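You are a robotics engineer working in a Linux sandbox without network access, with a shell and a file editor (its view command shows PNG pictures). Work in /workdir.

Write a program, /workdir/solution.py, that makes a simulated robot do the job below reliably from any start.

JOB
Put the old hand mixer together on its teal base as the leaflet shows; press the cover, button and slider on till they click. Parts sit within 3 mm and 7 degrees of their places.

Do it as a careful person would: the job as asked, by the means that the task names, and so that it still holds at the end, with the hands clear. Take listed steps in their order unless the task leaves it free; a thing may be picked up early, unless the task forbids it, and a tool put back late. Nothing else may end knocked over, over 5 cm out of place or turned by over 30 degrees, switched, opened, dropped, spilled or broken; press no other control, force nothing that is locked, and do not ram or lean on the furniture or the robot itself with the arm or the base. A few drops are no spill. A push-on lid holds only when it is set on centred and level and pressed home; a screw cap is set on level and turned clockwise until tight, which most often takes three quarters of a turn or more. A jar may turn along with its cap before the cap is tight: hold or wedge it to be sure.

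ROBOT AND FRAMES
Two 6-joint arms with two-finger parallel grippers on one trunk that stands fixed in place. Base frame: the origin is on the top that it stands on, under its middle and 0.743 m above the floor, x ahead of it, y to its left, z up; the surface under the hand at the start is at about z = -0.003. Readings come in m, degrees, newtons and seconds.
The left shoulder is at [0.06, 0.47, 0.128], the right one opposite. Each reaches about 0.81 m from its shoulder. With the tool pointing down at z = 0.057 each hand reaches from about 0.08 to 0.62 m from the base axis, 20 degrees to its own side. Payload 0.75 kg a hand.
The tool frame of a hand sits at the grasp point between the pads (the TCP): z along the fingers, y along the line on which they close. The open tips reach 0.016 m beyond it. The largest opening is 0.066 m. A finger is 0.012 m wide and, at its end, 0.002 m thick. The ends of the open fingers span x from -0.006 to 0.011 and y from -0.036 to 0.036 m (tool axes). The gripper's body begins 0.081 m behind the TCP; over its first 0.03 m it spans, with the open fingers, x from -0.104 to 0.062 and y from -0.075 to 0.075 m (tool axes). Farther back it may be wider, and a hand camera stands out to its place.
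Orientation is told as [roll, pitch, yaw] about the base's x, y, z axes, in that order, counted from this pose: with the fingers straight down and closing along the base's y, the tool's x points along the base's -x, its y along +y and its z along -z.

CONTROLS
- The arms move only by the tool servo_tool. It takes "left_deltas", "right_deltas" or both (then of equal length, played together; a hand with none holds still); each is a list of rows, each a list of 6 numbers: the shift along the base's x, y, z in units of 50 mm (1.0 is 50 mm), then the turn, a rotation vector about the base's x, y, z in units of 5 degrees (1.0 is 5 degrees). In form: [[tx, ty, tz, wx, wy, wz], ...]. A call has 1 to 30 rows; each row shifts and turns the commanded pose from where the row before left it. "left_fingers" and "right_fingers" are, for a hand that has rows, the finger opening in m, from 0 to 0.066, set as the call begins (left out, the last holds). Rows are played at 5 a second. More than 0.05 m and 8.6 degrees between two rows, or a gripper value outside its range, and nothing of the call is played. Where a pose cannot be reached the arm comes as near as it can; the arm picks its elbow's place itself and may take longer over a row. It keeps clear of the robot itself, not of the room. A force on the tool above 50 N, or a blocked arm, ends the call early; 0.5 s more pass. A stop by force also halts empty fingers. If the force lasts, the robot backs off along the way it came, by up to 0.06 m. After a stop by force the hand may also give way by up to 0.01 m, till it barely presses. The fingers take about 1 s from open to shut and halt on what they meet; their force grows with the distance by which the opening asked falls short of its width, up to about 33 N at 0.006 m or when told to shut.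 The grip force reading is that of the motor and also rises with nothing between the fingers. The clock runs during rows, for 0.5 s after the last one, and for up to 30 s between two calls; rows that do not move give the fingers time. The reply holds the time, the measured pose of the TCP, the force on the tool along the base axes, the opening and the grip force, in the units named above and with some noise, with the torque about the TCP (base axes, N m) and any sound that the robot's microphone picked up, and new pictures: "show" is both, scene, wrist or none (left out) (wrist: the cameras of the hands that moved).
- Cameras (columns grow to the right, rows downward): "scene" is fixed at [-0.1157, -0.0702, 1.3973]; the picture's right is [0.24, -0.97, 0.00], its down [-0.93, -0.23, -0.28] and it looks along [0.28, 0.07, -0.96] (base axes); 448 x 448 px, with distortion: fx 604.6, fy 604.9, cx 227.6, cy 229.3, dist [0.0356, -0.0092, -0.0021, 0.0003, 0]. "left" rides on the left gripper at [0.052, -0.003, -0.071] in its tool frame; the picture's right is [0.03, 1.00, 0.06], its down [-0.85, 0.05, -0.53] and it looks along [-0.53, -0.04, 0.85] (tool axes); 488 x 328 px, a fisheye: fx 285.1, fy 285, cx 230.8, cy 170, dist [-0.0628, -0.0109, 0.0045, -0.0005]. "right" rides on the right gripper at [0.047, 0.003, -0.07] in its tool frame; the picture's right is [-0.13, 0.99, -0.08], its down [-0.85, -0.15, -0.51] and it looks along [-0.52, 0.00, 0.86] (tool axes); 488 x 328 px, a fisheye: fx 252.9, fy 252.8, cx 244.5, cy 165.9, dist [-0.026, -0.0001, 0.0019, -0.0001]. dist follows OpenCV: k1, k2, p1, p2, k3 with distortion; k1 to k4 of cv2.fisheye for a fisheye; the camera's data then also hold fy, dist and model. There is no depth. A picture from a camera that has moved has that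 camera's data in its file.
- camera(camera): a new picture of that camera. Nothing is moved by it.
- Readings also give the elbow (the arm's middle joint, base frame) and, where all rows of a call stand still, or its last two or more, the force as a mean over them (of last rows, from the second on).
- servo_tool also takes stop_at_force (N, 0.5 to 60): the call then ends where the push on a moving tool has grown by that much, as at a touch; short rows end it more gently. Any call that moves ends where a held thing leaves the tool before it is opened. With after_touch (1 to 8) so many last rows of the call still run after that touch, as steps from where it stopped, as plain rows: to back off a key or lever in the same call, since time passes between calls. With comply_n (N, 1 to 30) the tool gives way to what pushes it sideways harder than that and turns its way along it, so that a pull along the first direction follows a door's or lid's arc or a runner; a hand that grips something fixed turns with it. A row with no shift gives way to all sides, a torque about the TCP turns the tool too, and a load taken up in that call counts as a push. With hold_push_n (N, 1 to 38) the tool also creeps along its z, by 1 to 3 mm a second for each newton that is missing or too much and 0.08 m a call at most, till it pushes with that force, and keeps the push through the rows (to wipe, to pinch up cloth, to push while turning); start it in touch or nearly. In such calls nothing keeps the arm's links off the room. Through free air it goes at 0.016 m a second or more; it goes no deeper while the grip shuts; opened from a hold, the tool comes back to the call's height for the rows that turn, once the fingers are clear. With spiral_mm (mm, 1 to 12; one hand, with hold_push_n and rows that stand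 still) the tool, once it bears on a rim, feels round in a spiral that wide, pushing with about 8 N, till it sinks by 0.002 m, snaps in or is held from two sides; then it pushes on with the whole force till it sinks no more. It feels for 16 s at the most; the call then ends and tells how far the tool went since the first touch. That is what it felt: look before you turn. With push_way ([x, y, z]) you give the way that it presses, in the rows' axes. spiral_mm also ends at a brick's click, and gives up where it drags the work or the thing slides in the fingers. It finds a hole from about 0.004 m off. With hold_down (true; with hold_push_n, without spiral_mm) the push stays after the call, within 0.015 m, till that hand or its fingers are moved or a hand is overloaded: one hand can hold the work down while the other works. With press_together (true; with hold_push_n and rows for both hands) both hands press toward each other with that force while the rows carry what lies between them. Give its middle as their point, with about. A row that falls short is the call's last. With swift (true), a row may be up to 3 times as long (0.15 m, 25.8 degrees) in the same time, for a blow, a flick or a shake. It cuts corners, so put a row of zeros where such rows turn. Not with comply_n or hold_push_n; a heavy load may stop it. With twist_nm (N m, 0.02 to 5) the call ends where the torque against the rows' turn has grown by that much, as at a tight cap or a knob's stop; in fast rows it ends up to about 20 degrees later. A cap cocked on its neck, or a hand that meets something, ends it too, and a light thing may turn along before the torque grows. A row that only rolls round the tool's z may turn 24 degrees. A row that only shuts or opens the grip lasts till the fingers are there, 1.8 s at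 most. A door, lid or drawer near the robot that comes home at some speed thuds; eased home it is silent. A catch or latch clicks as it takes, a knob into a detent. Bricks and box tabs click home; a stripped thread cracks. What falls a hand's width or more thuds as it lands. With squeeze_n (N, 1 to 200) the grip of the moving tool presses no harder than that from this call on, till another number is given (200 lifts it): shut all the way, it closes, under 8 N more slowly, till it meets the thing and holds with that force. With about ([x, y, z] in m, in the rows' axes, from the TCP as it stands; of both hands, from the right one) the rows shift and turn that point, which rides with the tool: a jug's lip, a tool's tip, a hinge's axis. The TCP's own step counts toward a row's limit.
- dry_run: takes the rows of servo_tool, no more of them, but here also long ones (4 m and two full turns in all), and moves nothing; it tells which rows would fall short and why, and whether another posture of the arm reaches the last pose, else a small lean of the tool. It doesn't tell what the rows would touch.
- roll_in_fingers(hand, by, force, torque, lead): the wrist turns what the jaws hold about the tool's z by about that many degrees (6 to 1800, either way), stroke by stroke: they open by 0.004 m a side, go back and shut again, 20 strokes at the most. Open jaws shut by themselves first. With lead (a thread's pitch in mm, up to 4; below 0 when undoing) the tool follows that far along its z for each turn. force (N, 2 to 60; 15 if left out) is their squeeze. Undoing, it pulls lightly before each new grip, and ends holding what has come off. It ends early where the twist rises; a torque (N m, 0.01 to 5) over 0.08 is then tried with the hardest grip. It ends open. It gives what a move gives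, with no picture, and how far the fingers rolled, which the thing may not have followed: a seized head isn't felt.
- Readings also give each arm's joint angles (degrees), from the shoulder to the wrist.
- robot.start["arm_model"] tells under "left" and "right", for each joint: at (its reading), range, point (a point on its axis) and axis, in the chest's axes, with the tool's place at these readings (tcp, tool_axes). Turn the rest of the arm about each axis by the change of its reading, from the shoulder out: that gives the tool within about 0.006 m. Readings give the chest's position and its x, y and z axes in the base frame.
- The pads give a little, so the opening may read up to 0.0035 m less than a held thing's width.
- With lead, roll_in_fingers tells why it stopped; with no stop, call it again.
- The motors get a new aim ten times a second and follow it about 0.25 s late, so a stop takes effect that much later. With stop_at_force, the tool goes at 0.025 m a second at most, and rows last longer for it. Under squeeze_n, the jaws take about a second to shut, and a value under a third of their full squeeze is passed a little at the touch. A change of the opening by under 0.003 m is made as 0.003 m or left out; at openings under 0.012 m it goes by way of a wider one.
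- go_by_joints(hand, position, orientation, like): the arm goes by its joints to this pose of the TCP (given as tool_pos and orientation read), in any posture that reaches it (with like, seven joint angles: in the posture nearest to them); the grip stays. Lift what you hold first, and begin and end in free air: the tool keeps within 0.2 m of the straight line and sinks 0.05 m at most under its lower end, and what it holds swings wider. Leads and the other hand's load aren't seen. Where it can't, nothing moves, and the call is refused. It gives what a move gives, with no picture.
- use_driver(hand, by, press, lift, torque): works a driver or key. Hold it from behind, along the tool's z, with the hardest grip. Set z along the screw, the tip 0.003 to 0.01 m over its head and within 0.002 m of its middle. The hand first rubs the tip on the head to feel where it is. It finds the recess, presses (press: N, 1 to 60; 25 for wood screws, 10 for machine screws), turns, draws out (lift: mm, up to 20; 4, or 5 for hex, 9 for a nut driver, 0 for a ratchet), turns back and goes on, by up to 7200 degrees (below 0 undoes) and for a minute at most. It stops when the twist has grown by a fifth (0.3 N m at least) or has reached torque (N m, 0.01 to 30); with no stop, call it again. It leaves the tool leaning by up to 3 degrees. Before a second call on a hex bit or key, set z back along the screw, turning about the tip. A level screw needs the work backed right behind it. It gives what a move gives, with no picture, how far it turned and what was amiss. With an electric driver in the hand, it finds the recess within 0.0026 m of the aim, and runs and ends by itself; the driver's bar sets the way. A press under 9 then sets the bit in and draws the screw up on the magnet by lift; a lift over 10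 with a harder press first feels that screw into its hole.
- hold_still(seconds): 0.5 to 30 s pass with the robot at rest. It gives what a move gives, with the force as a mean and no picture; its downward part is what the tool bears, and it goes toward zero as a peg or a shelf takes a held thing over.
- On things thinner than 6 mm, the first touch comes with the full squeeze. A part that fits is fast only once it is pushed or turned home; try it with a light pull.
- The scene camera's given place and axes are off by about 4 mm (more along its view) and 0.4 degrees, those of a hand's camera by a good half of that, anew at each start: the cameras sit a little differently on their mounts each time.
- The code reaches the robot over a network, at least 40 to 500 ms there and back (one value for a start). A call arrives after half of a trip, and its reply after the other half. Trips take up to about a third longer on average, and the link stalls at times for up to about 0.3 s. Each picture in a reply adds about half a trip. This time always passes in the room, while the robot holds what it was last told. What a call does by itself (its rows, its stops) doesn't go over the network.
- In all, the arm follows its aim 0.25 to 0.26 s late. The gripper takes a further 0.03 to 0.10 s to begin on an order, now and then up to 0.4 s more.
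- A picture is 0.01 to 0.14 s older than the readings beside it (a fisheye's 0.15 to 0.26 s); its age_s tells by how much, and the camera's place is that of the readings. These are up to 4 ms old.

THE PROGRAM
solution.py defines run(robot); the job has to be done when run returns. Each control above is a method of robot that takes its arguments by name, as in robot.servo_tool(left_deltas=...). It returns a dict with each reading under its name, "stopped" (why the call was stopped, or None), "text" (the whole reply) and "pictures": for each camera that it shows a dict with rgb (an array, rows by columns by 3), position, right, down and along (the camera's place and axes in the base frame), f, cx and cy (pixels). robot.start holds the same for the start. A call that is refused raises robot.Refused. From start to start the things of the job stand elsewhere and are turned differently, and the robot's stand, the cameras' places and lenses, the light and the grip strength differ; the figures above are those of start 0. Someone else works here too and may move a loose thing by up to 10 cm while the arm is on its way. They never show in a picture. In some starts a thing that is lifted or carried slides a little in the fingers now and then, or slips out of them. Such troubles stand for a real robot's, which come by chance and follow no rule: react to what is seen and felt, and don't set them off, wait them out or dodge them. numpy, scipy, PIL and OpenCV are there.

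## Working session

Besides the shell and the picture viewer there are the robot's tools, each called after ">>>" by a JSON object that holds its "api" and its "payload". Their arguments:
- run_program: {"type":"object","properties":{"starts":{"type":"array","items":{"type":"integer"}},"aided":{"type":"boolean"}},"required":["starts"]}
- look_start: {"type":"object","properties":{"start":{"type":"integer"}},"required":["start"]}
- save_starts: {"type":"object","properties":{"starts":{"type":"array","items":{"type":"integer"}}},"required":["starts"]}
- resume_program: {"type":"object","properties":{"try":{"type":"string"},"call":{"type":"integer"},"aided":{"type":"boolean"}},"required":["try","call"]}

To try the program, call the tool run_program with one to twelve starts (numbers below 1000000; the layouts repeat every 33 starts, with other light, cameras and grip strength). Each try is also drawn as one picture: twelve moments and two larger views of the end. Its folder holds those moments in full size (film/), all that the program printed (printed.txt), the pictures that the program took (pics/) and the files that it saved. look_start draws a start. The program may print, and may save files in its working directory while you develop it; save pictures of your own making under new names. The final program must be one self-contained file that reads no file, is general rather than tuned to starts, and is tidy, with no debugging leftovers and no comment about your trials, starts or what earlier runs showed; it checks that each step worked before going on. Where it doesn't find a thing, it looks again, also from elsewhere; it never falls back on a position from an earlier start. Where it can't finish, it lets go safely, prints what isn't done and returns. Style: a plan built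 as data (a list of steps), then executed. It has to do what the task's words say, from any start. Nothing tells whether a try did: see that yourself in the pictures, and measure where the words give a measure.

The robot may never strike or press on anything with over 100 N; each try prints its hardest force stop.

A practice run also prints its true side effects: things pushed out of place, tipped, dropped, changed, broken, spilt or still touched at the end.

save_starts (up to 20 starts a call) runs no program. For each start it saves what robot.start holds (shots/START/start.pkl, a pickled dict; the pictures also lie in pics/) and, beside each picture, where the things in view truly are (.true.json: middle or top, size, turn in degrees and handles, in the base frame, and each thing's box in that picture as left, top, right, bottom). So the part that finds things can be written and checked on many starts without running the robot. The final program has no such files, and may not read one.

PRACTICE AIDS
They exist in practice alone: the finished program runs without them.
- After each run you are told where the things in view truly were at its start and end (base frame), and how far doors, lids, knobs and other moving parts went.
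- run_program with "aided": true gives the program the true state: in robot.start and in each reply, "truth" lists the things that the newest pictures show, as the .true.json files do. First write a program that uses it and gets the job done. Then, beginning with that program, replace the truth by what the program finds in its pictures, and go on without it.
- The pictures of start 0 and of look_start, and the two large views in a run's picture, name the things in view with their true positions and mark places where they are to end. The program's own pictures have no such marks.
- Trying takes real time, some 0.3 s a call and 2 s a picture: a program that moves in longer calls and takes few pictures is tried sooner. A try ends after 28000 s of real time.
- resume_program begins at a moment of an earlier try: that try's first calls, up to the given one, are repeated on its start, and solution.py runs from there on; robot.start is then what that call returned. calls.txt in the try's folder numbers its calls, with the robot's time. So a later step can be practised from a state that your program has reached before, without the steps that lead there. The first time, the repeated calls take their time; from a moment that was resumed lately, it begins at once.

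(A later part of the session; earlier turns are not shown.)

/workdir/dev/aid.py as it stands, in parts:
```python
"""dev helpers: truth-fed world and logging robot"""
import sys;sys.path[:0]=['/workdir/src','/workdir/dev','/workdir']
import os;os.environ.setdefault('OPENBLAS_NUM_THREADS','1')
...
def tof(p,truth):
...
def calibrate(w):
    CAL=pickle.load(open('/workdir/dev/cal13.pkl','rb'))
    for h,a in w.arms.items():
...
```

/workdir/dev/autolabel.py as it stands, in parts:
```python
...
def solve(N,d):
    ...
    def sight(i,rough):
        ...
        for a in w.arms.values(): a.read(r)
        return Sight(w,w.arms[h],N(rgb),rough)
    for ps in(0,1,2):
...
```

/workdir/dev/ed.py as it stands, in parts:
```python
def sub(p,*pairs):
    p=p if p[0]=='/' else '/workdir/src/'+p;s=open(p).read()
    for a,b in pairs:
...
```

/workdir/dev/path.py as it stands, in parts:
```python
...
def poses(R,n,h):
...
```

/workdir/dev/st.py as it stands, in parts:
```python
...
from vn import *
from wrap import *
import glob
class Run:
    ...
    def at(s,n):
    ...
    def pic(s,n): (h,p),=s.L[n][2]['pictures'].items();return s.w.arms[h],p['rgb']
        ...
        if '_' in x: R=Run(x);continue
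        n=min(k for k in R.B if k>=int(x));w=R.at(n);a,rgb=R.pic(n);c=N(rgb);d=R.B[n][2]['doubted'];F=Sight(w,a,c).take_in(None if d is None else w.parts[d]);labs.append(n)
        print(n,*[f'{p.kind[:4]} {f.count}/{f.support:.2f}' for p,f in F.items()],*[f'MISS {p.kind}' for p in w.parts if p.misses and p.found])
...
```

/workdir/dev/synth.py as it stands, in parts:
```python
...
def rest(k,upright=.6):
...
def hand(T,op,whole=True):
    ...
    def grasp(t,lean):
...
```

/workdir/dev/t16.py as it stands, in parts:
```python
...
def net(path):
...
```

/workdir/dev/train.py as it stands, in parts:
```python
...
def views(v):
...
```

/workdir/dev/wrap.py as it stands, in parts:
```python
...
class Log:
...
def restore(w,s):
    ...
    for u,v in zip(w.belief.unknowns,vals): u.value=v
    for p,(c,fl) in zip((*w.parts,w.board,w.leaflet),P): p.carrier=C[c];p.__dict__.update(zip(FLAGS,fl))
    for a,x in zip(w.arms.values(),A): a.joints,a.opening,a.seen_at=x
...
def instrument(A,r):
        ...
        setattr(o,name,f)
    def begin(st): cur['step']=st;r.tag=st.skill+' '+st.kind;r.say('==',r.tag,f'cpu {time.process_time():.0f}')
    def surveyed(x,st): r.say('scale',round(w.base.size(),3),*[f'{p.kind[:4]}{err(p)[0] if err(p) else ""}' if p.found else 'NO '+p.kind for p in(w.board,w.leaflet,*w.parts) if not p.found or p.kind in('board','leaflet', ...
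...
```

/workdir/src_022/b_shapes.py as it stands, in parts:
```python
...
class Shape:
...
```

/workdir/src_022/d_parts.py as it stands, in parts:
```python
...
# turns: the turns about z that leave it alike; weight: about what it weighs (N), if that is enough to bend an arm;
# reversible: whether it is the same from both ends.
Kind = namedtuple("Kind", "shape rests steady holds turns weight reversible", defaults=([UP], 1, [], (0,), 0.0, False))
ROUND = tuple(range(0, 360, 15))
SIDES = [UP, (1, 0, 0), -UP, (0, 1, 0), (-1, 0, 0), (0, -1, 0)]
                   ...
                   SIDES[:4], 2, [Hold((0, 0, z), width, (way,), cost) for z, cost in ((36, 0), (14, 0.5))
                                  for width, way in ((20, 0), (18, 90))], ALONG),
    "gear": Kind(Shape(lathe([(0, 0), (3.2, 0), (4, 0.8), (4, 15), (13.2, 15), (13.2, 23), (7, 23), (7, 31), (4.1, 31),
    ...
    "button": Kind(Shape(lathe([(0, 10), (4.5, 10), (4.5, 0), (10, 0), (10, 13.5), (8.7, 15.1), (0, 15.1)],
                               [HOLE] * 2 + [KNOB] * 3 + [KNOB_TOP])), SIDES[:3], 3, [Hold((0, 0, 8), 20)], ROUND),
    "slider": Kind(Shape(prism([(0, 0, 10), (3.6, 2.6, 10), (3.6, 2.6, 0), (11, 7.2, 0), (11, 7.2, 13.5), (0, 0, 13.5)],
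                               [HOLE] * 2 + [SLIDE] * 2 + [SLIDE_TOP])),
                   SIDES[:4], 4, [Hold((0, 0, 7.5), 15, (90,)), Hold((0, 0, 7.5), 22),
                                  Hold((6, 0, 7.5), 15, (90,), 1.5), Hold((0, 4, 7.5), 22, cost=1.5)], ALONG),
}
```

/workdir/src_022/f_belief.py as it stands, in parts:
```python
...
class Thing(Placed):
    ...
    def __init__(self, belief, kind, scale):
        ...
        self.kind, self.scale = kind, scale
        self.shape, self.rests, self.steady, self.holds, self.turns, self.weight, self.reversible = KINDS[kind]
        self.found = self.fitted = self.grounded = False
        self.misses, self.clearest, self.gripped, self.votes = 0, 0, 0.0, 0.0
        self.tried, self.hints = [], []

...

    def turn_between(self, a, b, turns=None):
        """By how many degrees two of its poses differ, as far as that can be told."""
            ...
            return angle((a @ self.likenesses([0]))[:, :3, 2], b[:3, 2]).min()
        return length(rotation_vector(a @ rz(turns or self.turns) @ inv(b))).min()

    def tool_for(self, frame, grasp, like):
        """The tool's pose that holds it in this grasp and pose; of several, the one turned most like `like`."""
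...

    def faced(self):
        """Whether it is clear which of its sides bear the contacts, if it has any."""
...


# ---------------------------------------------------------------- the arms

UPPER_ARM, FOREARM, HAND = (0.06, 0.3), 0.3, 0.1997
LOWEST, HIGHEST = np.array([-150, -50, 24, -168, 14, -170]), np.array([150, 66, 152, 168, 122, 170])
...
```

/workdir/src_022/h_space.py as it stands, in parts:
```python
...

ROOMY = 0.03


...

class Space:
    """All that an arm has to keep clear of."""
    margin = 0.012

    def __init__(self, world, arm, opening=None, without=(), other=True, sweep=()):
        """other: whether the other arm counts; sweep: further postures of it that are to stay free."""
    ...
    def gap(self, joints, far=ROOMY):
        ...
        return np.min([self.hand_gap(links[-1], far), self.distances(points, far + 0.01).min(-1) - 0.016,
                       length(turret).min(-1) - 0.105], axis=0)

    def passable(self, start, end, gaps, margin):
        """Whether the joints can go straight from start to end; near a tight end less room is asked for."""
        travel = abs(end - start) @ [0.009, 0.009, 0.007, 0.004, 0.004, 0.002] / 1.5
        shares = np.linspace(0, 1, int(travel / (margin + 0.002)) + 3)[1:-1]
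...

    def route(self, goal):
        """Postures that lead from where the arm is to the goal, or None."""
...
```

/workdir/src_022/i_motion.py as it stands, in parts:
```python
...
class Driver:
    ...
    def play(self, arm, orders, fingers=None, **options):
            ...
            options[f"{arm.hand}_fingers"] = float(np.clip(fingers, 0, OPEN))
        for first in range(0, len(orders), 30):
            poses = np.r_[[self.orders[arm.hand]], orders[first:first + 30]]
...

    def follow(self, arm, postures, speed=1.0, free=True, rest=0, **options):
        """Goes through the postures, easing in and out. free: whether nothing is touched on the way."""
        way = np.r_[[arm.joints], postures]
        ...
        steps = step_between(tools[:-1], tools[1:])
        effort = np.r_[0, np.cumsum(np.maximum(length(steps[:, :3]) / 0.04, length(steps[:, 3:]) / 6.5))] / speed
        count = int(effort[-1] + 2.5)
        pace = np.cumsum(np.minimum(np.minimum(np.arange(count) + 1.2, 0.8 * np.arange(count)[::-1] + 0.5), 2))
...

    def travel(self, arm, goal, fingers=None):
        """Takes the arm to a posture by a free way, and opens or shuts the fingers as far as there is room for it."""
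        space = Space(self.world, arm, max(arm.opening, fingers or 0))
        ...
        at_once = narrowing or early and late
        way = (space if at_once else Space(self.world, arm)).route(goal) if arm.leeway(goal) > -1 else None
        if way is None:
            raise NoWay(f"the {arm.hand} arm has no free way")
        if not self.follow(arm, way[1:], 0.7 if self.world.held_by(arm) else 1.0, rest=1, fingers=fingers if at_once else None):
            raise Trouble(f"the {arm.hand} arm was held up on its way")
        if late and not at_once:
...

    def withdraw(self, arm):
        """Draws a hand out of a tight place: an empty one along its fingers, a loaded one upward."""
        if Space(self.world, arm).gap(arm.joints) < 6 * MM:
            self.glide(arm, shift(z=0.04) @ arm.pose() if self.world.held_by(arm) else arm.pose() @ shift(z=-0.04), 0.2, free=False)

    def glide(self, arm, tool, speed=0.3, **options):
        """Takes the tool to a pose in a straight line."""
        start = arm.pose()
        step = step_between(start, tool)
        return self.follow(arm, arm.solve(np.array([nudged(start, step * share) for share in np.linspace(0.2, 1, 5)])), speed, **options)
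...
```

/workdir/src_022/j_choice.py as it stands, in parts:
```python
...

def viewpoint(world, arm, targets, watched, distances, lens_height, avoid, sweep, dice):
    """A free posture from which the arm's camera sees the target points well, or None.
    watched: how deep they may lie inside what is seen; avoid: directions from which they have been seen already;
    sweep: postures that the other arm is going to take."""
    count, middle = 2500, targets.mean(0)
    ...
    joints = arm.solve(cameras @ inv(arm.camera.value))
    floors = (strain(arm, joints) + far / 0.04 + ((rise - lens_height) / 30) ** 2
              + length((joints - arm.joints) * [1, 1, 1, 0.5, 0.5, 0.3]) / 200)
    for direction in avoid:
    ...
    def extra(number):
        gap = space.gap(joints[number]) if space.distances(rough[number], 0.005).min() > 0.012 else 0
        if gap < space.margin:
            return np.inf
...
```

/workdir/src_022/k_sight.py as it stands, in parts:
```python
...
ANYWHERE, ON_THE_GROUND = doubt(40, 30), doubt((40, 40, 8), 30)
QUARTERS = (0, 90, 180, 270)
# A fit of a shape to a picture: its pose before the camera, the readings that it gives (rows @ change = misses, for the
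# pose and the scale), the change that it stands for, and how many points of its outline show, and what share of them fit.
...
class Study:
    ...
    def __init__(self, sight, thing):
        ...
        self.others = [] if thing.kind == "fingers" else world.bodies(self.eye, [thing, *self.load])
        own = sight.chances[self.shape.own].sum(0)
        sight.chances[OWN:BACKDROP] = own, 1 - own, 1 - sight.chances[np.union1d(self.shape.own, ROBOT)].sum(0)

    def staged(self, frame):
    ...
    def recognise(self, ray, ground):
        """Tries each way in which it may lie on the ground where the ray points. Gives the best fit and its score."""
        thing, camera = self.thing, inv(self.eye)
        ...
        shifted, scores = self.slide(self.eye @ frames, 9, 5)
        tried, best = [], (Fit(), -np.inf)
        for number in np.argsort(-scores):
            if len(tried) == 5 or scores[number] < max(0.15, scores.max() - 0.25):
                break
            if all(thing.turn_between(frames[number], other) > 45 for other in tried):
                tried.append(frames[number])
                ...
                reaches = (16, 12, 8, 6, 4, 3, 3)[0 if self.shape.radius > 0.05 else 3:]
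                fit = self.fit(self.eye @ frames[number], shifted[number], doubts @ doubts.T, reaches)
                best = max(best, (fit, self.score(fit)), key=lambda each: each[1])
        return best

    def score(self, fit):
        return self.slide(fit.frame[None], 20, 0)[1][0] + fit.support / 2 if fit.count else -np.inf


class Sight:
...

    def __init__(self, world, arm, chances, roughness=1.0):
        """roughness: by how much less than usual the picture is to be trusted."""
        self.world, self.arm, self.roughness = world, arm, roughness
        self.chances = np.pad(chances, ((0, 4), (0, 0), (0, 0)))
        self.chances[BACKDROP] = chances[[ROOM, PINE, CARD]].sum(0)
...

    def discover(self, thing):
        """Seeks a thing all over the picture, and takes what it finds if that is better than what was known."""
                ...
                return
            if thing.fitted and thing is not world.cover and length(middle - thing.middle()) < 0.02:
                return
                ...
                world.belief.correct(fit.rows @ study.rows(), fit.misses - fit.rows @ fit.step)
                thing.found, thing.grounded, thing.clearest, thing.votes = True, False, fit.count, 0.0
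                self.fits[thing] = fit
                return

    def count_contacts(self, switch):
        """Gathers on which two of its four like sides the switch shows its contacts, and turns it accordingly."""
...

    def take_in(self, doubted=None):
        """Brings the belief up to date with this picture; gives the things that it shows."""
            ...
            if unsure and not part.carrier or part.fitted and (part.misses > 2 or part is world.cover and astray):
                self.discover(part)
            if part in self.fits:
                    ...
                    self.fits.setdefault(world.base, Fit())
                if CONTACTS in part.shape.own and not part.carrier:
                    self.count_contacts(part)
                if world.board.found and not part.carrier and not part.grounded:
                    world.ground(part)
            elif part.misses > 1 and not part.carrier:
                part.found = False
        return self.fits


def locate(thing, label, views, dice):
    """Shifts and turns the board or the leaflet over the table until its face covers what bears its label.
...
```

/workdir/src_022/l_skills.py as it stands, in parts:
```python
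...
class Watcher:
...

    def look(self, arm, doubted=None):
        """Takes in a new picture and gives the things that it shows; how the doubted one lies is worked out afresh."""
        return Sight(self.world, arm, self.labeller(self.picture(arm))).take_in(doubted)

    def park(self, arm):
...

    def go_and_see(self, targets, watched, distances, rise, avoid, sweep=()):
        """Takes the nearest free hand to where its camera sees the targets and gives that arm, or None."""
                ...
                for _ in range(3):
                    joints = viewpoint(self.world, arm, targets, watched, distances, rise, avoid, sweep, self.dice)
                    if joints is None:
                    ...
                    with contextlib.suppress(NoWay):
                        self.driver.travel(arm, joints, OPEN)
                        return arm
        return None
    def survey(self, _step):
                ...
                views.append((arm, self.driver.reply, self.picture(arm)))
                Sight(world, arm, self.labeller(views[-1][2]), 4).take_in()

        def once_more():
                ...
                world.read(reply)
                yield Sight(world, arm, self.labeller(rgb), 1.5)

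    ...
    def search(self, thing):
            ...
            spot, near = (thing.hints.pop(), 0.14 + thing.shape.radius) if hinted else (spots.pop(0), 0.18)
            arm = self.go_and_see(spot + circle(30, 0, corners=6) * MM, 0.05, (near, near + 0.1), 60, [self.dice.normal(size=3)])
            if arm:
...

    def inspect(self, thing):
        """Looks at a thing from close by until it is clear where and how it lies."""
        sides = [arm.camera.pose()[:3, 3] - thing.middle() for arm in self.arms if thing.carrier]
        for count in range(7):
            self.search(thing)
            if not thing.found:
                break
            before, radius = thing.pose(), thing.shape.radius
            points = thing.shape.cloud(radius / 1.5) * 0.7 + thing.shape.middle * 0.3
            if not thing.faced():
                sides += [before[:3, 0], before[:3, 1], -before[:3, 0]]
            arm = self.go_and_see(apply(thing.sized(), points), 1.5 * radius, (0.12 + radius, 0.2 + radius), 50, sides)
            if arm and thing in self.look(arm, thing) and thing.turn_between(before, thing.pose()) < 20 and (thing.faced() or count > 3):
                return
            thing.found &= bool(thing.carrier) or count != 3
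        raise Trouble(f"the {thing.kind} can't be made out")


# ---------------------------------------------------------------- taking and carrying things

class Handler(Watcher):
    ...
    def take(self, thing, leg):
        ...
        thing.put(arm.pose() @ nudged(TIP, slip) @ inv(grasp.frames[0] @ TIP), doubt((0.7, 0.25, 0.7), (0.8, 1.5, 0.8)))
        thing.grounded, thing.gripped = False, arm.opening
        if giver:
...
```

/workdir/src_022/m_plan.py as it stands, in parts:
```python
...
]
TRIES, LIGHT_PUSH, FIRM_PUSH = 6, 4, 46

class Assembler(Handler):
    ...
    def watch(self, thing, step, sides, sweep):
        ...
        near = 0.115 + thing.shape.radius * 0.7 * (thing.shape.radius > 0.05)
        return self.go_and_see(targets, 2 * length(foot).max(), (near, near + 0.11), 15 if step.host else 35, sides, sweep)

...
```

```bash
cd /workdir/dev && cat ed.py && cat > /tmp/e1.py <<'E'
import sys;sys.path.insert(0,'/workdir/dev')
from ed import *
S='/workdir/src/'
sub(S+'h_space.py',('ROOMY = 0.03\n','ROOMY, SAFE = 0.03, 0.012\n'),('''    margin = 0.012

''','\n'),('length(turret).min(-1) - 0.105','length(turret).min(-1) - 0.115'),
('''class Space:
''','''def swing_of(start, end):
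    """About how far the arm's fastest point goes between two postures."""
    return abs(end - start) @ [0.006, 0.006, 0.0047, 0.0027, 0.0027, 0.0013]


class Space:
'''),('travel = abs(end - start) @ [0.009, 0.009, 0.007, 0.004, 0.004, 0.002] / 1.5','travel = swing_of(start, end)'))
s=open(S+'h_space.py').read();s=s[:s.index('    def route(')]+'''    def tolls(self, starts, ends):
        """The cost of going straight from each posture to its end; it is dearer low down among the things."""
        between = starts + np.multiply.outer((0.15, 0.5, 0.85), ends - starts)
        heights = apply(self.arm.pose(between), self.hand[::30])[..., 2].min(-1) - self.world.table()
        return swing_of(starts, ends) * (1 + np.maximum(0.14 - heights, 0).mean(0) / 0.04)

    def route(self, goal, least):
        """Postures that lead from where the arm is to the goal, as far from things as may be and no closer than `least`; or None."""
        arm, dice = self.arm, np.random.default_rng(1)
        nodes = ends = np.array([arm.joints, goal])
        gaps, verdicts = self.gap(ends), {}
        if self.tolls(*ends) < swing_of(*ends) + 0.25 and self.passable(*ends, gaps, 2 * SAFE):
            return ends
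        fresh = self.way_out(ends[0], dice) + self.way_out(ends[1], dice)
        for margin, spread in ((2 * SAFE, 0.5), (1.5 * SAFE, 0.8), (SAFE, 1), (0.7 * SAFE, 1), (0.35 * SAFE, 1.5)):
            if margin < least:
                break
            blends = np.r_[np.zeros((5, 6)), np.ones((5, 6)), np.full((3, 6), 0.5), dice.choice([0, 0.5, 1], (7, 6))]
            fresh = np.array([*fresh, *(ends[0] + blends * (ends[1] - ends[0]) + spread * dice.normal(
                [10 * arm.side, -22, 5, 0, 0, 0], [15, 10, 15, 10, 10, 10], blends.shape))])
            fresh = fresh[arm.leeway(fresh) > 0]
            room = self.gap(fresh)
            nodes, gaps = np.r_[nodes, fresh[room > margin / 2]], np.r_[gaps, room[room > margin / 2]]
            costs = self.tolls(nodes[:, None], nodes) + 0.02 + 25 * np.maximum(2 * SAFE - gaps, 0)
            fresh, verdicts = [], {edge: good for edge, good in verdicts.items() if good}
            for _ in range(int(1 / margin)):
                before = dijkstra(costs, indices=0, return_predecessors=True)[1]
                if before[1] < 0:
                    break
                way = [1]
                while way[0]:
                    way.insert(0, before[way[0]])
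                for edge in zip(way, way[1:]):
                    if edge not in verdicts:
                        verdicts[edge] = self.passable(*nodes[list(edge)], gaps[list(edge)], margin)
                    if not verdicts[edge]:
                        costs[edge] = 0
                        break
                else:
                    return nodes[way]
        return None
''';open(S+'h_space.py','w').write(s)

between(S+'i_motion.py','        for first in range(0, len(orders), 30):','    def follow(','''        poses = np.r_[[self.orders[arm.hand]], orders]
        steps = step_between(poses[:-1], poses[1:])
        counts = 1 + np.maximum(length(steps[:, :3]) / 0.049, length(steps[:, 3:]) / 8.4).astype(int)
        rows = np.repeat(steps / counts[:, None], counts, 0) / ROW
        for first in range(0, len(rows), 30):
            reply = self.call("servo_tool", **{f"{arm.hand}_deltas": rows[first:first + 30].tolist()}, **options)
            if reply["stopped"] or "out of reach" in reply["text"]:
                self.orders[arm.hand] = arm.nominal(arm.joints)
                self.synced.discard(arm.hand)
                return False
        self.orders[arm.hand] = poses[-1]
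        return True

''')
sub(S+'i_motion.py',
('''easing in and out. free: whether nothing is touched on the way."""''','''easing in and out. speed: for all or for each; free: whether nothing is touched on the way."""'''),
('''        effort = np.r_[0, np.cumsum(np.maximum(length(steps[:, :3]) / 0.04, length(steps[:, 3:]) / 6.5))] / speed
''','''        speeds = np.broadcast_to(speed, len(postures)).repeat(8)
        effort = np.r_[0, np.cumsum(np.maximum(length(steps[:, :3]) / 0.04, length(steps[:, 3:]) / 6.5) / speeds)]
'''),
('''    def travel(self, arm, goal, fingers=None):
        """Takes the arm to a posture by a free way, and opens or shuts the fingers as far as there is room for it."""''',
'''    def travel(self, arm, goal, fingers=None, least=0.0):
        """Takes the arm to a posture by a free way, the slower the closer things are, and opens or shuts the fingers
        as far as there is room for it. least: the room that the way must have."""'''),
('''        way = (space if at_once else Space(self.world, arm)).route(goal) if arm.leeway(goal) > -1 else None
''','''        space = space if at_once else Space(self.world, arm)
        way = space.route(goal, least) if arm.leeway(goal) > -1 else None
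'''),
('''        if not self.follow(arm, way[1:], 0.7 if self.world.held_by(arm) else 1.0, rest=1, fingers=fingers if at_once else None):
''','''        way = np.concatenate([np.linspace(a, b, int(swing_of(a, b) / 0.025) + 2)[1:] for a, b in zip(way, way[1:])])
        speeds = np.clip(space.gap(way) / ROOMY, 0.3, 0.7 if self.world.held_by(arm) else 1.0)
        if not self.follow(arm, way, speeds, rest=1, fingers=fingers if at_once else None):
'''))
between(S+'i_motion.py','    def withdraw(','    def glide(','''    def withdraw(self, arm):
        """Draws a hand out of a tight place: upward, or along its fingers if it is empty and has more room that way."""
        space, lengths = Space(self.world, arm), np.array([0.01, 0.02, 0.04])
        if space.gap(arm.joints) < 6 * MM:
            up, back = shift(z=lengths) @ arm.pose(), arm.pose() @ shift(z=-lengths)
            rising = self.world.held_by(arm) or (space.gap(arm.solve(up)) - space.gap(arm.solve(back))).min() > 0
            self.glide(arm, (up if rising else back)[-1], 0.2, free=False)

''')

# marks
sub(S+'d_parts.py',('''# reversible: whether it is the same from both ends.
Kind = namedtuple("Kind", "shape rests steady holds turns weight reversible", defaults=([UP], 1, [], (0,), 0.0, False))
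''','''# reversible: whether it is the same from both ends; doubles: turns that leave its outline alike, so that only the marks
# on some of its sides tell them apart; marked: where those sides face.
Kind = namedtuple("Kind", "shape rests steady holds turns weight reversible doubles marked",
                  defaults=([UP], 1, [], (0,), 0.0, False, rz([0]), []))
'''),
('''for width, way in ((20, 0), (18, 90))], ALONG),''','''for width, way in ((20, 0), (18, 90))], ALONG, doubles=rz([0, 90]), marked=SIDES[3::2]),'''),
('''[KNOB] * 3 + [KNOB_TOP])), SIDES[:3], 3, [Hold((0, 0, 8), 20)], ROUND),''','''[KNOB] * 3 + [KNOB_TOP])),
                   SIDES[:3], 3, [Hold((0, 0, 8), 20)], ROUND, doubles=rx(ALONG), marked=[-UP]),'''),
('''Hold((0, 4, 7.5), 22, cost=1.5)], ALONG),''','''Hold((0, 4, 7.5), 22, cost=1.5)],
                   ALONG, doubles=rx(range(0, 360, 90)), marked=[-UP]),'''))
sub(S+'f_belief.py',('self.weight, self.reversible = KINDS[kind]','self.weight, self.reversible, self.doubles, self.marked = KINDS[kind]'),
('self.votes = 0, 0, 0.0, 0.0','self.votes = 0, 0, 0.0, np.zeros(len(self.doubles))'),
('self.tried, self.hints = [], []','self.tried, self.hints, self.studies = [], [], []'),
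('def turn_between(self, a, b, turns=None):','def turn_between(self, a, b):'),('rz(turns or self.turns)','rz(self.turns)'))
between(S+'f_belief.py','    def faced(','\n\n# ---------------------------------------------------------------- the arms','''    def lookalikes(self):
        """Its pose, and the others in which it would have the same outline."""
        middle = pose(self.shape.middle * self.size())
        return self.pose() @ middle @ self.doubles @ inv(middle)

    def unseen_sides(self):
        """Where those of its sides face that have yet to be seen to tell which of them bear its marks."""
        likely = self.lookalikes()[self.votes > self.votes.max() - 0.3, :3, :3]
        return [axes @ side for axes in likely for side in self.marked if len(likely) > 1 and axes[2] @ side > -0.5]
''')
sub(S+'j_choice.py',('distances, lens_height, avoid, sweep, dice):','distances, cone, avoid, sweep, dice):'),
('''    watched: how deep they may lie inside what is seen; avoid: directions from which they have been seen already;
    sweep: postures''','''    watched: how deep they may lie inside what is seen; cone: axes, and how far off one of them they are best seen from;
    avoid: directions from which they have been seen already; sweep: postures'''),
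('''    floors = (strain(arm, joints) + far / 0.04 + ((rise - lens_height) / 30) ** 2
''','''    floors = (strain(arm, joints) + far / 0.04 + ((angle(cameras[:, None, :3, 3] - middle, np.array(cone[0])).min(1) - cone[1]) / 30) ** 2
'''),('gap < space.margin','gap < SAFE'))

K=S+'k_sight.py'
sub(K,('QUARTERS = (0, 90, 180, 270)\n',''),
('''        own = sight.chances[self.shape.own].sum(0)
        sight.chances[OWN:BACKDROP] = own, 1 - own, 1 - sight.chances[np.union1d(self.shape.own, ROBOT)].sum(0)
''','''        self.focus()

    def focus(self):
        """Sums up the labels of this thing, and those beside it."""
        chances = self.sight.chances
        own = chances[self.shape.own].sum(0)
        chances[OWN:BACKDROP] = own, 1 - own, 1 - chances[np.union1d(self.shape.own, ROBOT)].sum(0)
'''),
('Gives the best fit and its score.','Gives the likely fits with their scores.'),
('tried, best = [], (Fit(), -np.inf)','tried, fits = [], []'),
('if len(tried) == 5 or scores[number] < max(0.15, scores.max() - 0.25):','if len(tried) == 5 + len(thing.studies) or scores[number] < max(0.15, scores.max() - (0.4 if thing.studies else 0.25)):'),
('''                fit = self.fit(self.eye @ frames[number], shifted[number], doubts @ doubts.T, reaches)
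                best = max(best, (fit, self.score(fit)), key=lambda each: each[1])
        return best
''','''                fits.append(self.fit(self.eye @ frames[number], shifted[number], doubts @ doubts.T, reaches))
        return [(fit, self.score(fit)) for fit in fits if fit.count >= 12]
'''),
('''fit.support / 2 if fit.count else -np.inf
''','''fit.support / 2 if fit.count else 0.0

    def backing(self, fit):
        """How well the earlier close looks at the thing agree with a fit to this picture."""
        total = 0.0
        for study in self.thing.studies:
            study.focus()
            frame = study.slide((study.eye @ inv(self.eye) @ fit.frame)[None], 10, min(int(0.05 / self.shape.radius) + 1, 4))[0][0]
            total += max(study.score(study.fit(frame, frame, np.diag(np.r_[doubt(2, 4), 1e-4]) ** 2, (8, 6, 4, 3))), 0)
        return total
'''),
('''    def __init__(self, world, arm, chances, roughness=1.0):''','''    def __init__(self, world, arm, rgb, chances, roughness=1.0):'''),
('''        self.world, self.arm, self.roughness = world, arm, roughness
''','''        self.world, self.arm, self.roughness, self.brightness = world, arm, roughness, rgb.max(2).astype(np.float32)
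'''))
between(K,'    def discover(','            if thing.fitted and thing is not world.cover','''    def discover(self, thing, doubted):
        """Seeks a thing all over the picture, and takes what it finds if that is better than what was known."""
        world, study, followed = self.world, Study(self, thing), self.fits.get(thing)
        twins = [part for part in world.parts if part.kind == thing.kind and part is not thing and part.found]
        least = 0.95 if thing.fitted or thing.found and not (followed or doubted or thing in self.amiss) else 0.75
        thing.clearest = max(thing.clearest, followed.count if followed else 0)
        for ray, spot in self.blobs(thing):
            fits = study.recognise(ray, world.ground_under(spot) + thing.value[2, 3] * (thing is world.cover and thing.fitted))
            if not any(score > least and fit.support > 0.55 for fit, score in fits):
                if not followed and all(length(spot - part.middle()) > 0.03 for part in (thing, *twins) if part.found):
                    thing.hints.append(spot)
                continue
            merit, fit = max(((score + study.backing(fit), fit) for fit, score in fits), key=lambda each: each[0])
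            if followed and merit < study.score(followed) + study.backing(followed) + 0.04:
                continue
            frame = inv(study.eye) @ fit.frame
            middle = apply(thing.sized(frame), thing.shape.middle)
            alike = min(thing.turn_between(frame, other) for other in thing.lookalikes()) < 20
            if alike and length(middle - thing.middle()) < 0.01 and followed and fit.support < followed.support + 0.15:
                return
''')
sub(K,('''                thing.found, thing.grounded, thing.clearest, thing.votes = True, False, fit.count, 0.0
''','''                thing.found, thing.grounded, thing.clearest = True, False, fit.count
                thing.votes = np.roll(thing.votes, -np.argmin(turns)) * same
'''),
('''            alike = min(thing.turn_between(frame, other) for other in thing.lookalikes()) < 20
            if alike and length(middle - thing.middle()) < 0.01 and followed and fit.support < followed.support + 0.15:
''','''            turns = [thing.turn_between(frame, other) for other in thing.lookalikes()]
            same = min(turns) < 20 and length(middle - thing.middle()) < 0.01
            if same and followed and fit.support < followed.support + 0.15:
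'''),('self.discover(part)','self.discover(part, part is doubted)'),
('''                if CONTACTS in part.shape.own and not part.carrier:
                    self.count_contacts(part)
''','''                if part.marked and not part.carrier:
                    self.tell_sides(part)
'''),
('''                part.found = False
        return self.fits
''','''                part.found = False
        if doubted and doubted.found and not doubted.carrier:
            doubted.studies = [*doubted.studies[-2:], Study(self, doubted)]
        return self.fits
'''))
between(K,'    def count_contacts(','    def take_in(','''    def sign_of_contacts(self, frame):
        """How much speaks for it that the switch, in this pose before the camera, has its contacts where they should be."""
        frames = frame @ rz(ALONG)
        spots = apply(frames, np.array(list(itertools.product((-5, 0, 5), (-9.5,), (26, 31)))) * MM)
        facing = np.maximum((unit(spots) * frames[:, None, :3, 1]).sum(2) - 0.2, 0) * self.arm.lens.shows(spots)
        contacts, bare = self.read(np.array([CONTACTS, BLOCK])[:, None, None], self.arm.lens.pixels(spots))
        return (facing * (contacts - bare / 2) * np.minimum(0.2 / length(spots), 1.3) ** 3).mean(1).sum()

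    def sign_of_socket(self, frame):
        """The same for the button or the slider and the dark mouth of its socket."""
        lens, face = self.arm.lens, apply(frame, circle(7, 0, corners=10) * (1, 0.8, 1) * MM)
        mouth = apply(frame, np.array(list(itertools.product(range(-3, 4), range(-2, 3), (0,)))) * MM)
        own = self.read(np.array([KNOB, KNOB_TOP, SLIDE, SLIDE_TOP])[:, None], lens.pixels(face)).sum(0) * lens.shows(face)
        within, about = (map_coordinates(self.brightness, lens.pixels(spots).T[::-1], order=1) + 1 for spots in (mouth, face))
        clearness = np.interp(unit(frame[:3, 3]) @ frame[:3, 2], (0.3, 0.5), (0, 1)) * min(0.17 / length(frame[:3, 3]), 1) ** 4
        return clearness * (own.mean() > 0.7) * np.interp(np.percentile(within, 10) / np.median(about), (0.35, 0.65, 0.8), (2, 0, -1))

    def tell_sides(self, thing):
        """Gathers which of a part's like sides bear its marks, and turns it accordingly; in doubt it stands upright."""
        sign, frames = self.sign_of_contacts if CONTACTS in thing.shape.own else self.sign_of_socket, thing.lookalikes()
        thing.votes = thing.votes + [sign(frame) for frame in inv(self.arm.camera.pose()) @ thing.sized(frames)]
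        best = (thing.votes + 0.05 * (frames[:, 2, 2] > 0.7)).argmax()
        if best:
            thing.put(frames[best], doubt(1.5, 3))
            thing.votes, thing.grounded = np.roll(thing.votes, -best), False

''')
L=S+'l_skills.py'
sub(L,('''        return Sight(self.world, arm, self.labeller(self.picture(arm))).take_in(doubted)
''','''        return self.sight(arm, self.picture(arm)).take_in(doubted)
'''),('''    def look(self''','''    def sight(self, arm, rgb, roughness=1.0):
        return Sight(self.world, arm, rgb, self.labeller(rgb), roughness)

    def look(self'''),
('distances, rise, avoid, sweep=()):','distances, cone, avoid, sweep=()):'),('distances, rise, avoid, sweep, self.dice)','distances, cone, avoid, sweep, self.dice)'),
('self.driver.travel(arm, joints, OPEN)\n','self.driver.travel(arm, joints, OPEN, SAFE)\n'),
('Sight(world, arm, self.labeller(views[-1][2]), 4)','self.sight(arm, views[-1][2], 4)'),('Sight(world, arm, self.labeller(rgb), 1.5)','self.sight(arm, rgb, 1.5)'),
('(near, near + 0.1), 60,','(near, near + 0.1), ([UP], 30),'),
('thing.grounded, thing.gripped = False, arm.opening','thing.grounded, thing.gripped, thing.studies, thing.votes = False, arm.opening, [], 0.1 * (thing.votes == thing.votes[0])'))
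between(L,'    def inspect(','''        raise Trouble(f"the {thing.kind} can't be made out")''','''    def inspect(self, thing):
        """Looks at a thing from close by until it is clear where and how it lies."""
        sides = [arm.camera.pose()[:3, 3] - thing.middle() for arm in self.arms if thing.carrier]
        for count in range(8):
            self.search(thing)
            if not thing.found:
                break
            before, radius, unseen = thing.lookalikes(), thing.shape.radius, [] if thing.carrier else thing.unseen_sides()
            points = apply(thing.sized(), thing.shape.cloud(radius / 1.5) * 0.7 + thing.shape.middle * 0.3)
            cone = (np.add(unseen, 0.7 * UP), 0) if unseen else ([UP], 40)
            arm = self.go_and_see(points, 1.5 * radius, (0.12 + radius, 0.2 + radius), cone, sides)
            fit = arm and self.look(arm, thing).get(thing)
            if fit and min(thing.turn_between(frame, thing.pose()) for frame in before) < 20:
                plain = fit.support > 0.75 and thing.pose()[2, 2] > 0.99 or len(thing.studies) > 1
                if thing.carrier or thing is self.world.base or count > 3 or plain and not thing.unseen_sides():
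                    return
            elif count == 3 and not thing.carrier:
                thing.found = False
''')
sub(S+'m_plan.py',('15 if step.host else 35, sides','([UP], 75 if step.host else 55), sides'),('TRIES, LIGHT_PUSH, FIRM_PUSH = 6,','TRIES, LIGHT_PUSH, FIRM_PUSH = 8,'))
E
python3 /tmp/e1.py; grep -n "Sight(" *.py | cut -c1-30 | tr '\n' ' '; grep -n "margin\|\.route(" ../src/[jklm]*.py
```

```text
def sub(p,*pairs):
    p=p if p[0]=='/' else '/workdir/src/'+p;s=open(p).read()
    for a,b in pairs:
        assert s.count(a)==1,(p,a,s.count(a));s=s.replace(a,b)
    open(p,'w').write(s)
def between(p,a,b,new):
    """replaces from the start of a up to (not including) b; b None = end of file"""
    p=p if p[0]=='/' else '/workdir/src/'+p;s=open(p).read();assert s.count(a)==1,(a,s.count(a));i=s.index(a);j=len(s) if b is None else s.index(b,i+1);open(p,'w').write(s[:i]+new+s[j:])
autolabel.py:46:        return st.py:22:        n=min(k for k t16.py:25:            t0=time. 
```

```bash
cd /workdir/dev && cat > /tmp/e2.py <<'E'
import sys;sys.path.insert(0,'/workdir/dev')
from ed import *
sub('k_sight.py',('''            turns = [thing.turn_between(frame, other) for other in thing.lookalikes()]
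            same = min(turns) < 20 and length(middle - thing.middle()) < 0.01
''','''            before = thing.lookalikes()
            same = thing.turns_to(frame, before).min() < 20 and length(middle - thing.middle()) < 0.01
'''),('np.roll(thing.votes, -np.argmin(turns)) * same','same * thing.votes[[thing.turns_to(each, before).argmin() for each in thing.lookalikes()]]'),
('if all(thing.turn_between(frames[number], other) > 45 for other in tried):','if (thing.turns_to(frames[number], tried) > 45).all():'))
sub('f_belief.py',('''    def tool_for(''','''    def turns_to(self, frame, others):
        return np.array([self.turn_between(frame, other) for other in others])

    def tool_for('''))
sub('l_skills.py',('min(thing.turn_between(frame, thing.pose()) for frame in before) < 20','thing.turns_to(thing.pose(), before).min() < 20'),
('''thing.grounded, thing.gripped, thing.studies, thing.votes = False, arm.opening, [], 0.1 * (thing.votes == thing.votes[0])''',
'''thing.grounded, thing.gripped = False, arm.opening
        thing.studies, thing.votes = [], 0.1 * np.eye(len(thing.votes))[0]'''))
D='/workdir/dev/'
sub(D+'autolabel.py',('Sight(w,w.arms[h],N(rgb)','Sight(w,w.arms[h],rgb,N(rgb)'))
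sub(D+'st.py',('Sight(w,a,c)','Sight(w,a,rgb,c)'))
sub(D+'wrap.py',('p.__dict__.update(zip(FLAGS,fl))','p.__dict__.update(zip(FLAGS,fl));p.votes=p.votes if np.ndim(p.votes) else p.votes*np.eye(len(p.doubles))[0]'))
E
python3 /tmp/e2.py; cat > t32.py <<'E'
"""t32.py weights kind run from to: replays the looks, carrying the belief along"""
from st import *
from t16 import net
N=net(sys.argv[1]);A=sys.argv[2:]
while A:
    kind,name,n0,n1=A[:4];A=A[4:];R=Run(name);ks=[k for k in sorted(R.B) if int(n0)<=k<=int(n1)];w=R.at(ks[0]);out=[]
    for n in ks:
        r=next(x[2] for x in R.L[n::-1] if 'left_tool_pos' in x[2]);[a.read(r) for a in w.arms.values()];a,rgb=R.pic(n);d=R.B[n][2]['doubted']
        if d is None or w.parts[d].kind!=kind: continue
        p=w.parts[d];t0=time.process_time();f=Sight(w,a,rgb,N(rgb)).take_in(p).get(p);t=tof(p,R.L[n][2]['truth'])
        out.append(f"{n}:{f.support if f else 0:.2f} t{angle(p.pose()[:3,2],UP):.0f}/{t and t['tilt']}"+(f' {p.votes}' if p.marked else '')+f' {time.process_time()-t0:.1f}s')
    print(kind,*out,sep=' | ')
E
python3 t32.py ../data/w5.npy button 022_start255 571 591 slider 022_start238 518 552 gear 022_start256 137 165 bridge 022_start263 311 340 spring 022_start256 351 370
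```

```text
button | 571:0.69 t18/87 [ 0. -1.] 0.1s | 573:0.61 t8/87 [ 0. -1.] 0.2s | 578:0.65 t6/87 [ 0. -2.] 0.2s | 580:0.54 t7/87 [ 0. -3.] 0.4s | 583:0.80 t90/87 [ 0.  -0.8] 0.4s | 586:0.75 t90/87 [ 0.  -0.8] 0.3s | 591:0.70 t90/87 [ 0.  -1.7] 0.3s
slider | 518:0.71 t180/180 [ 2.  0.  0. -1.] 0.1s | 520:0.79 t180/180 [ 4.  0.  0. -1.] 0.2s | 527:0.77 t180/180 [ 6.  0.  0. -1.] 0.3s | 529:0.77 t180/180 [ 8.  -0.5  0.  -1. ] 0.4s | 536:0.82 t180/180 [10.  -0.5  0.  -2. ] 0.4s | 538:0.78 t180/180 [12.  -1.2  0.  -2. ] 0.4s | 540:0.92 t180/180 [14.  -2.5  0.  -1.2] 0.4s | 542:0.86 t180/180 [16.  -2.5  0.  -1.8] 0.4s | 546:0.77 t180/180 [18.  -2.5  0.  -1.8] 0.4s | 548:0.84 t180/180 [20.  -2.5  0.  -1.8] 0.4s
gear | 137:0.73 t121/56 0.2s | 139:0.54 t121/56 0.2s | 147:0.00 t121/56 0.2s | 149:0.60 t121/56 0.5s | 151:0.00 t121/56 0.3s | 154:0.46 t121/56 0.4s | 157:0.00 t121/56 0.2s | 162:0.00 t121/56 0.4s | 164:0.00 t121/56 0.3s
bridge | 311:0.56 t90/90 0.2s | 313:0.00 t90/90 0.1s | 315:0.48 t90/90 0.3s | 317:0.00 t90/90 0.3s | 322:0.52 t90/90 0.2s | 324:0.00 t90/90 0.2s | 329:0.00 t90/90 0.1s | 331:0.54 t90/90 0.1s | 333:0.00 t90/90 0.1s | 339:0.00 t90/90 0.1s
spring | 351:0.56 t90/90 0.1s | 354:0.57 t90/90 0.3s | 359:0.53 t90/90 0.4s | 361:0.56 t90/90 0.3s | 363:0.44 t90/90 0.2s | 370:0.61 t90/90 0.4s
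```

```bash
cd /workdir && cat > dev/collect.py <<'E'
"""dev: lays the small parts on odd sides and takes close pictures of them"""
from wrap import *
def run(robot):
    r=Log(robot);A=Assembler(r);instrument(A,r);w=A.world;D=np.random.default_rng(int(os.getcwd().split('start')[-1]))
    def views(p,n):
        sides=[]
        for i in range(n):
            A.search(p);k=p.shape.radius
            if not p.found: return
            a=A.go_and_see(apply(p.sized(),p.shape.cloud(k/1.5)),1.5*k,(D.uniform(.09,.14)+k,.21+k),([UP],D.uniform(10,60)),sides)
            if a: A.look(a,p)
    def guarded(f,*a):
        try: f(*a)
        except (Trouble,robot.Refused) as e: A.free_hands()
        except Exception: r.say('CRASH',traceback.format_exc());A.free_hands()
    def topple(p):
        r.tag='topple '+p.kind;r.say('==',r.tag,f'cpu {time.process_time():.0f}');rest=np.array(p.rests[D.integers(len(p.rests))],float)
        while rest[2]==1 or (p.kind=='gear' and rest[2]<0): rest=np.array(p.rests[D.integers(len(p.rests))],float)
        def goals():
            m=p.middle();spots=[*free_spots(w,p,10,D)]+[np.r_[m[:2],w.ground_under(m)]]*3
            F=[shift(z=.007)@standing_on(s,p,rz(D.uniform(0,360))@rx(D.normal(0,10))@rz(D.uniform(0,360))@pose(axes=swing(rest,UP))) for s in spots for _ in range(3)]
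            return [(f,1.5*w.board.covers(f[:3,3])) for f,x in zip(F,room_round(w,p,F)) if x>.012]
        leg=A.fetch(p,goals);A.put_down(leg.arm,p,leg.end@inv(leg.grasp.frames[0]),leg.end);A.inspect(p);r.say('  inspected');views(p,4)
    guarded(A.survey,PLAN[0])
    for p in w.parts[1:]:
        if tof(p,robot.start['truth']) and tof(p,robot.start['truth'])['tilt']>20: r.tag='view '+p.kind;guarded(A.inspect,p);r.say('  inspected');guarded(views,p,2 if p is w.cover else 5)
    P={p.kind:p for p in w.parts}
    for k in 'slider button bridge spring gear plunger capacitor switch slider button'.split(): guarded(topple,P[k])
    A.free_hands();r.say('END')
E
cat solution.py; sed -i 's/from wrap import/from collect import/' solution.py; cd dev; cat > t33.py <<'E'
"""routes between logged postures"""
from st import *
R=Run(sys.argv[1]);ks=sorted(R.B);T=[];last={}
for n in ks[::int(sys.argv[2])]:
    w=R.at(n);a,_=R.pic(n)
    if a.hand in last and not w.held_by(a):
        S=Space(w,a);t0=time.process_time()
        if S.gap(last[a.hand])>.005:
            way=S.route(last[a.hand],0);dt=time.process_time()-t0
            if way is None: print(n,'none',S.gap(a.joints)/MM,dt)
            else:
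                d=np.concatenate([np.linspace(x,y,int(swing_of(x,y)/.025)+2)[1:] for x,y in zip(way,way[1:])]);g=S.gap(d);T.append((dt,len(way),swing_of(way[:-1],way[1:]).sum()/swing_of(way[0],way[-1]),g[len(g)//4:-len(g)//4 or None].min(initial=.03)/MM,a.pose(d)[len(d)//2,2,3]/MM))
    last[a.hand]=a.joints
print(np.percentile(T,[0,10,50,90,100],axis=0).T,len(T))
E
python3 t33.py 022_start255 2 2>&1 | tail
```

```text
import sys; sys.path.insert(0,'/workdir/dev')
from wrap import run
/workdir/dev/t33.py:12: RuntimeWarning: invalid value encountered in scalar divide
  d=np.concatenate([np.linspace(x,y,int(swing_of(x,y)/.025)+2)[1:] for x,y in zip(way,way[1:])]);g=S.gap(d);T.append((dt,len(way),swing_of(way[:-1],way[1:]).sum()/swing_of(way[0],way[-1]),g[len(g)//4:-len(g)//4 or None].min(initial=.03)/MM,a.pose(d)[len(d)//2,2,3]/MM))
[[  0.    0.    0.1   0.4   2.8]
 [  2.    2.    3.    5.    7. ]
 [  nan   nan   nan   nan   nan]
 [ 12.4  25.5  30.   30.   30. ]
 [ 43.9  72.7 153.3 215.1 466.8]] 75
```

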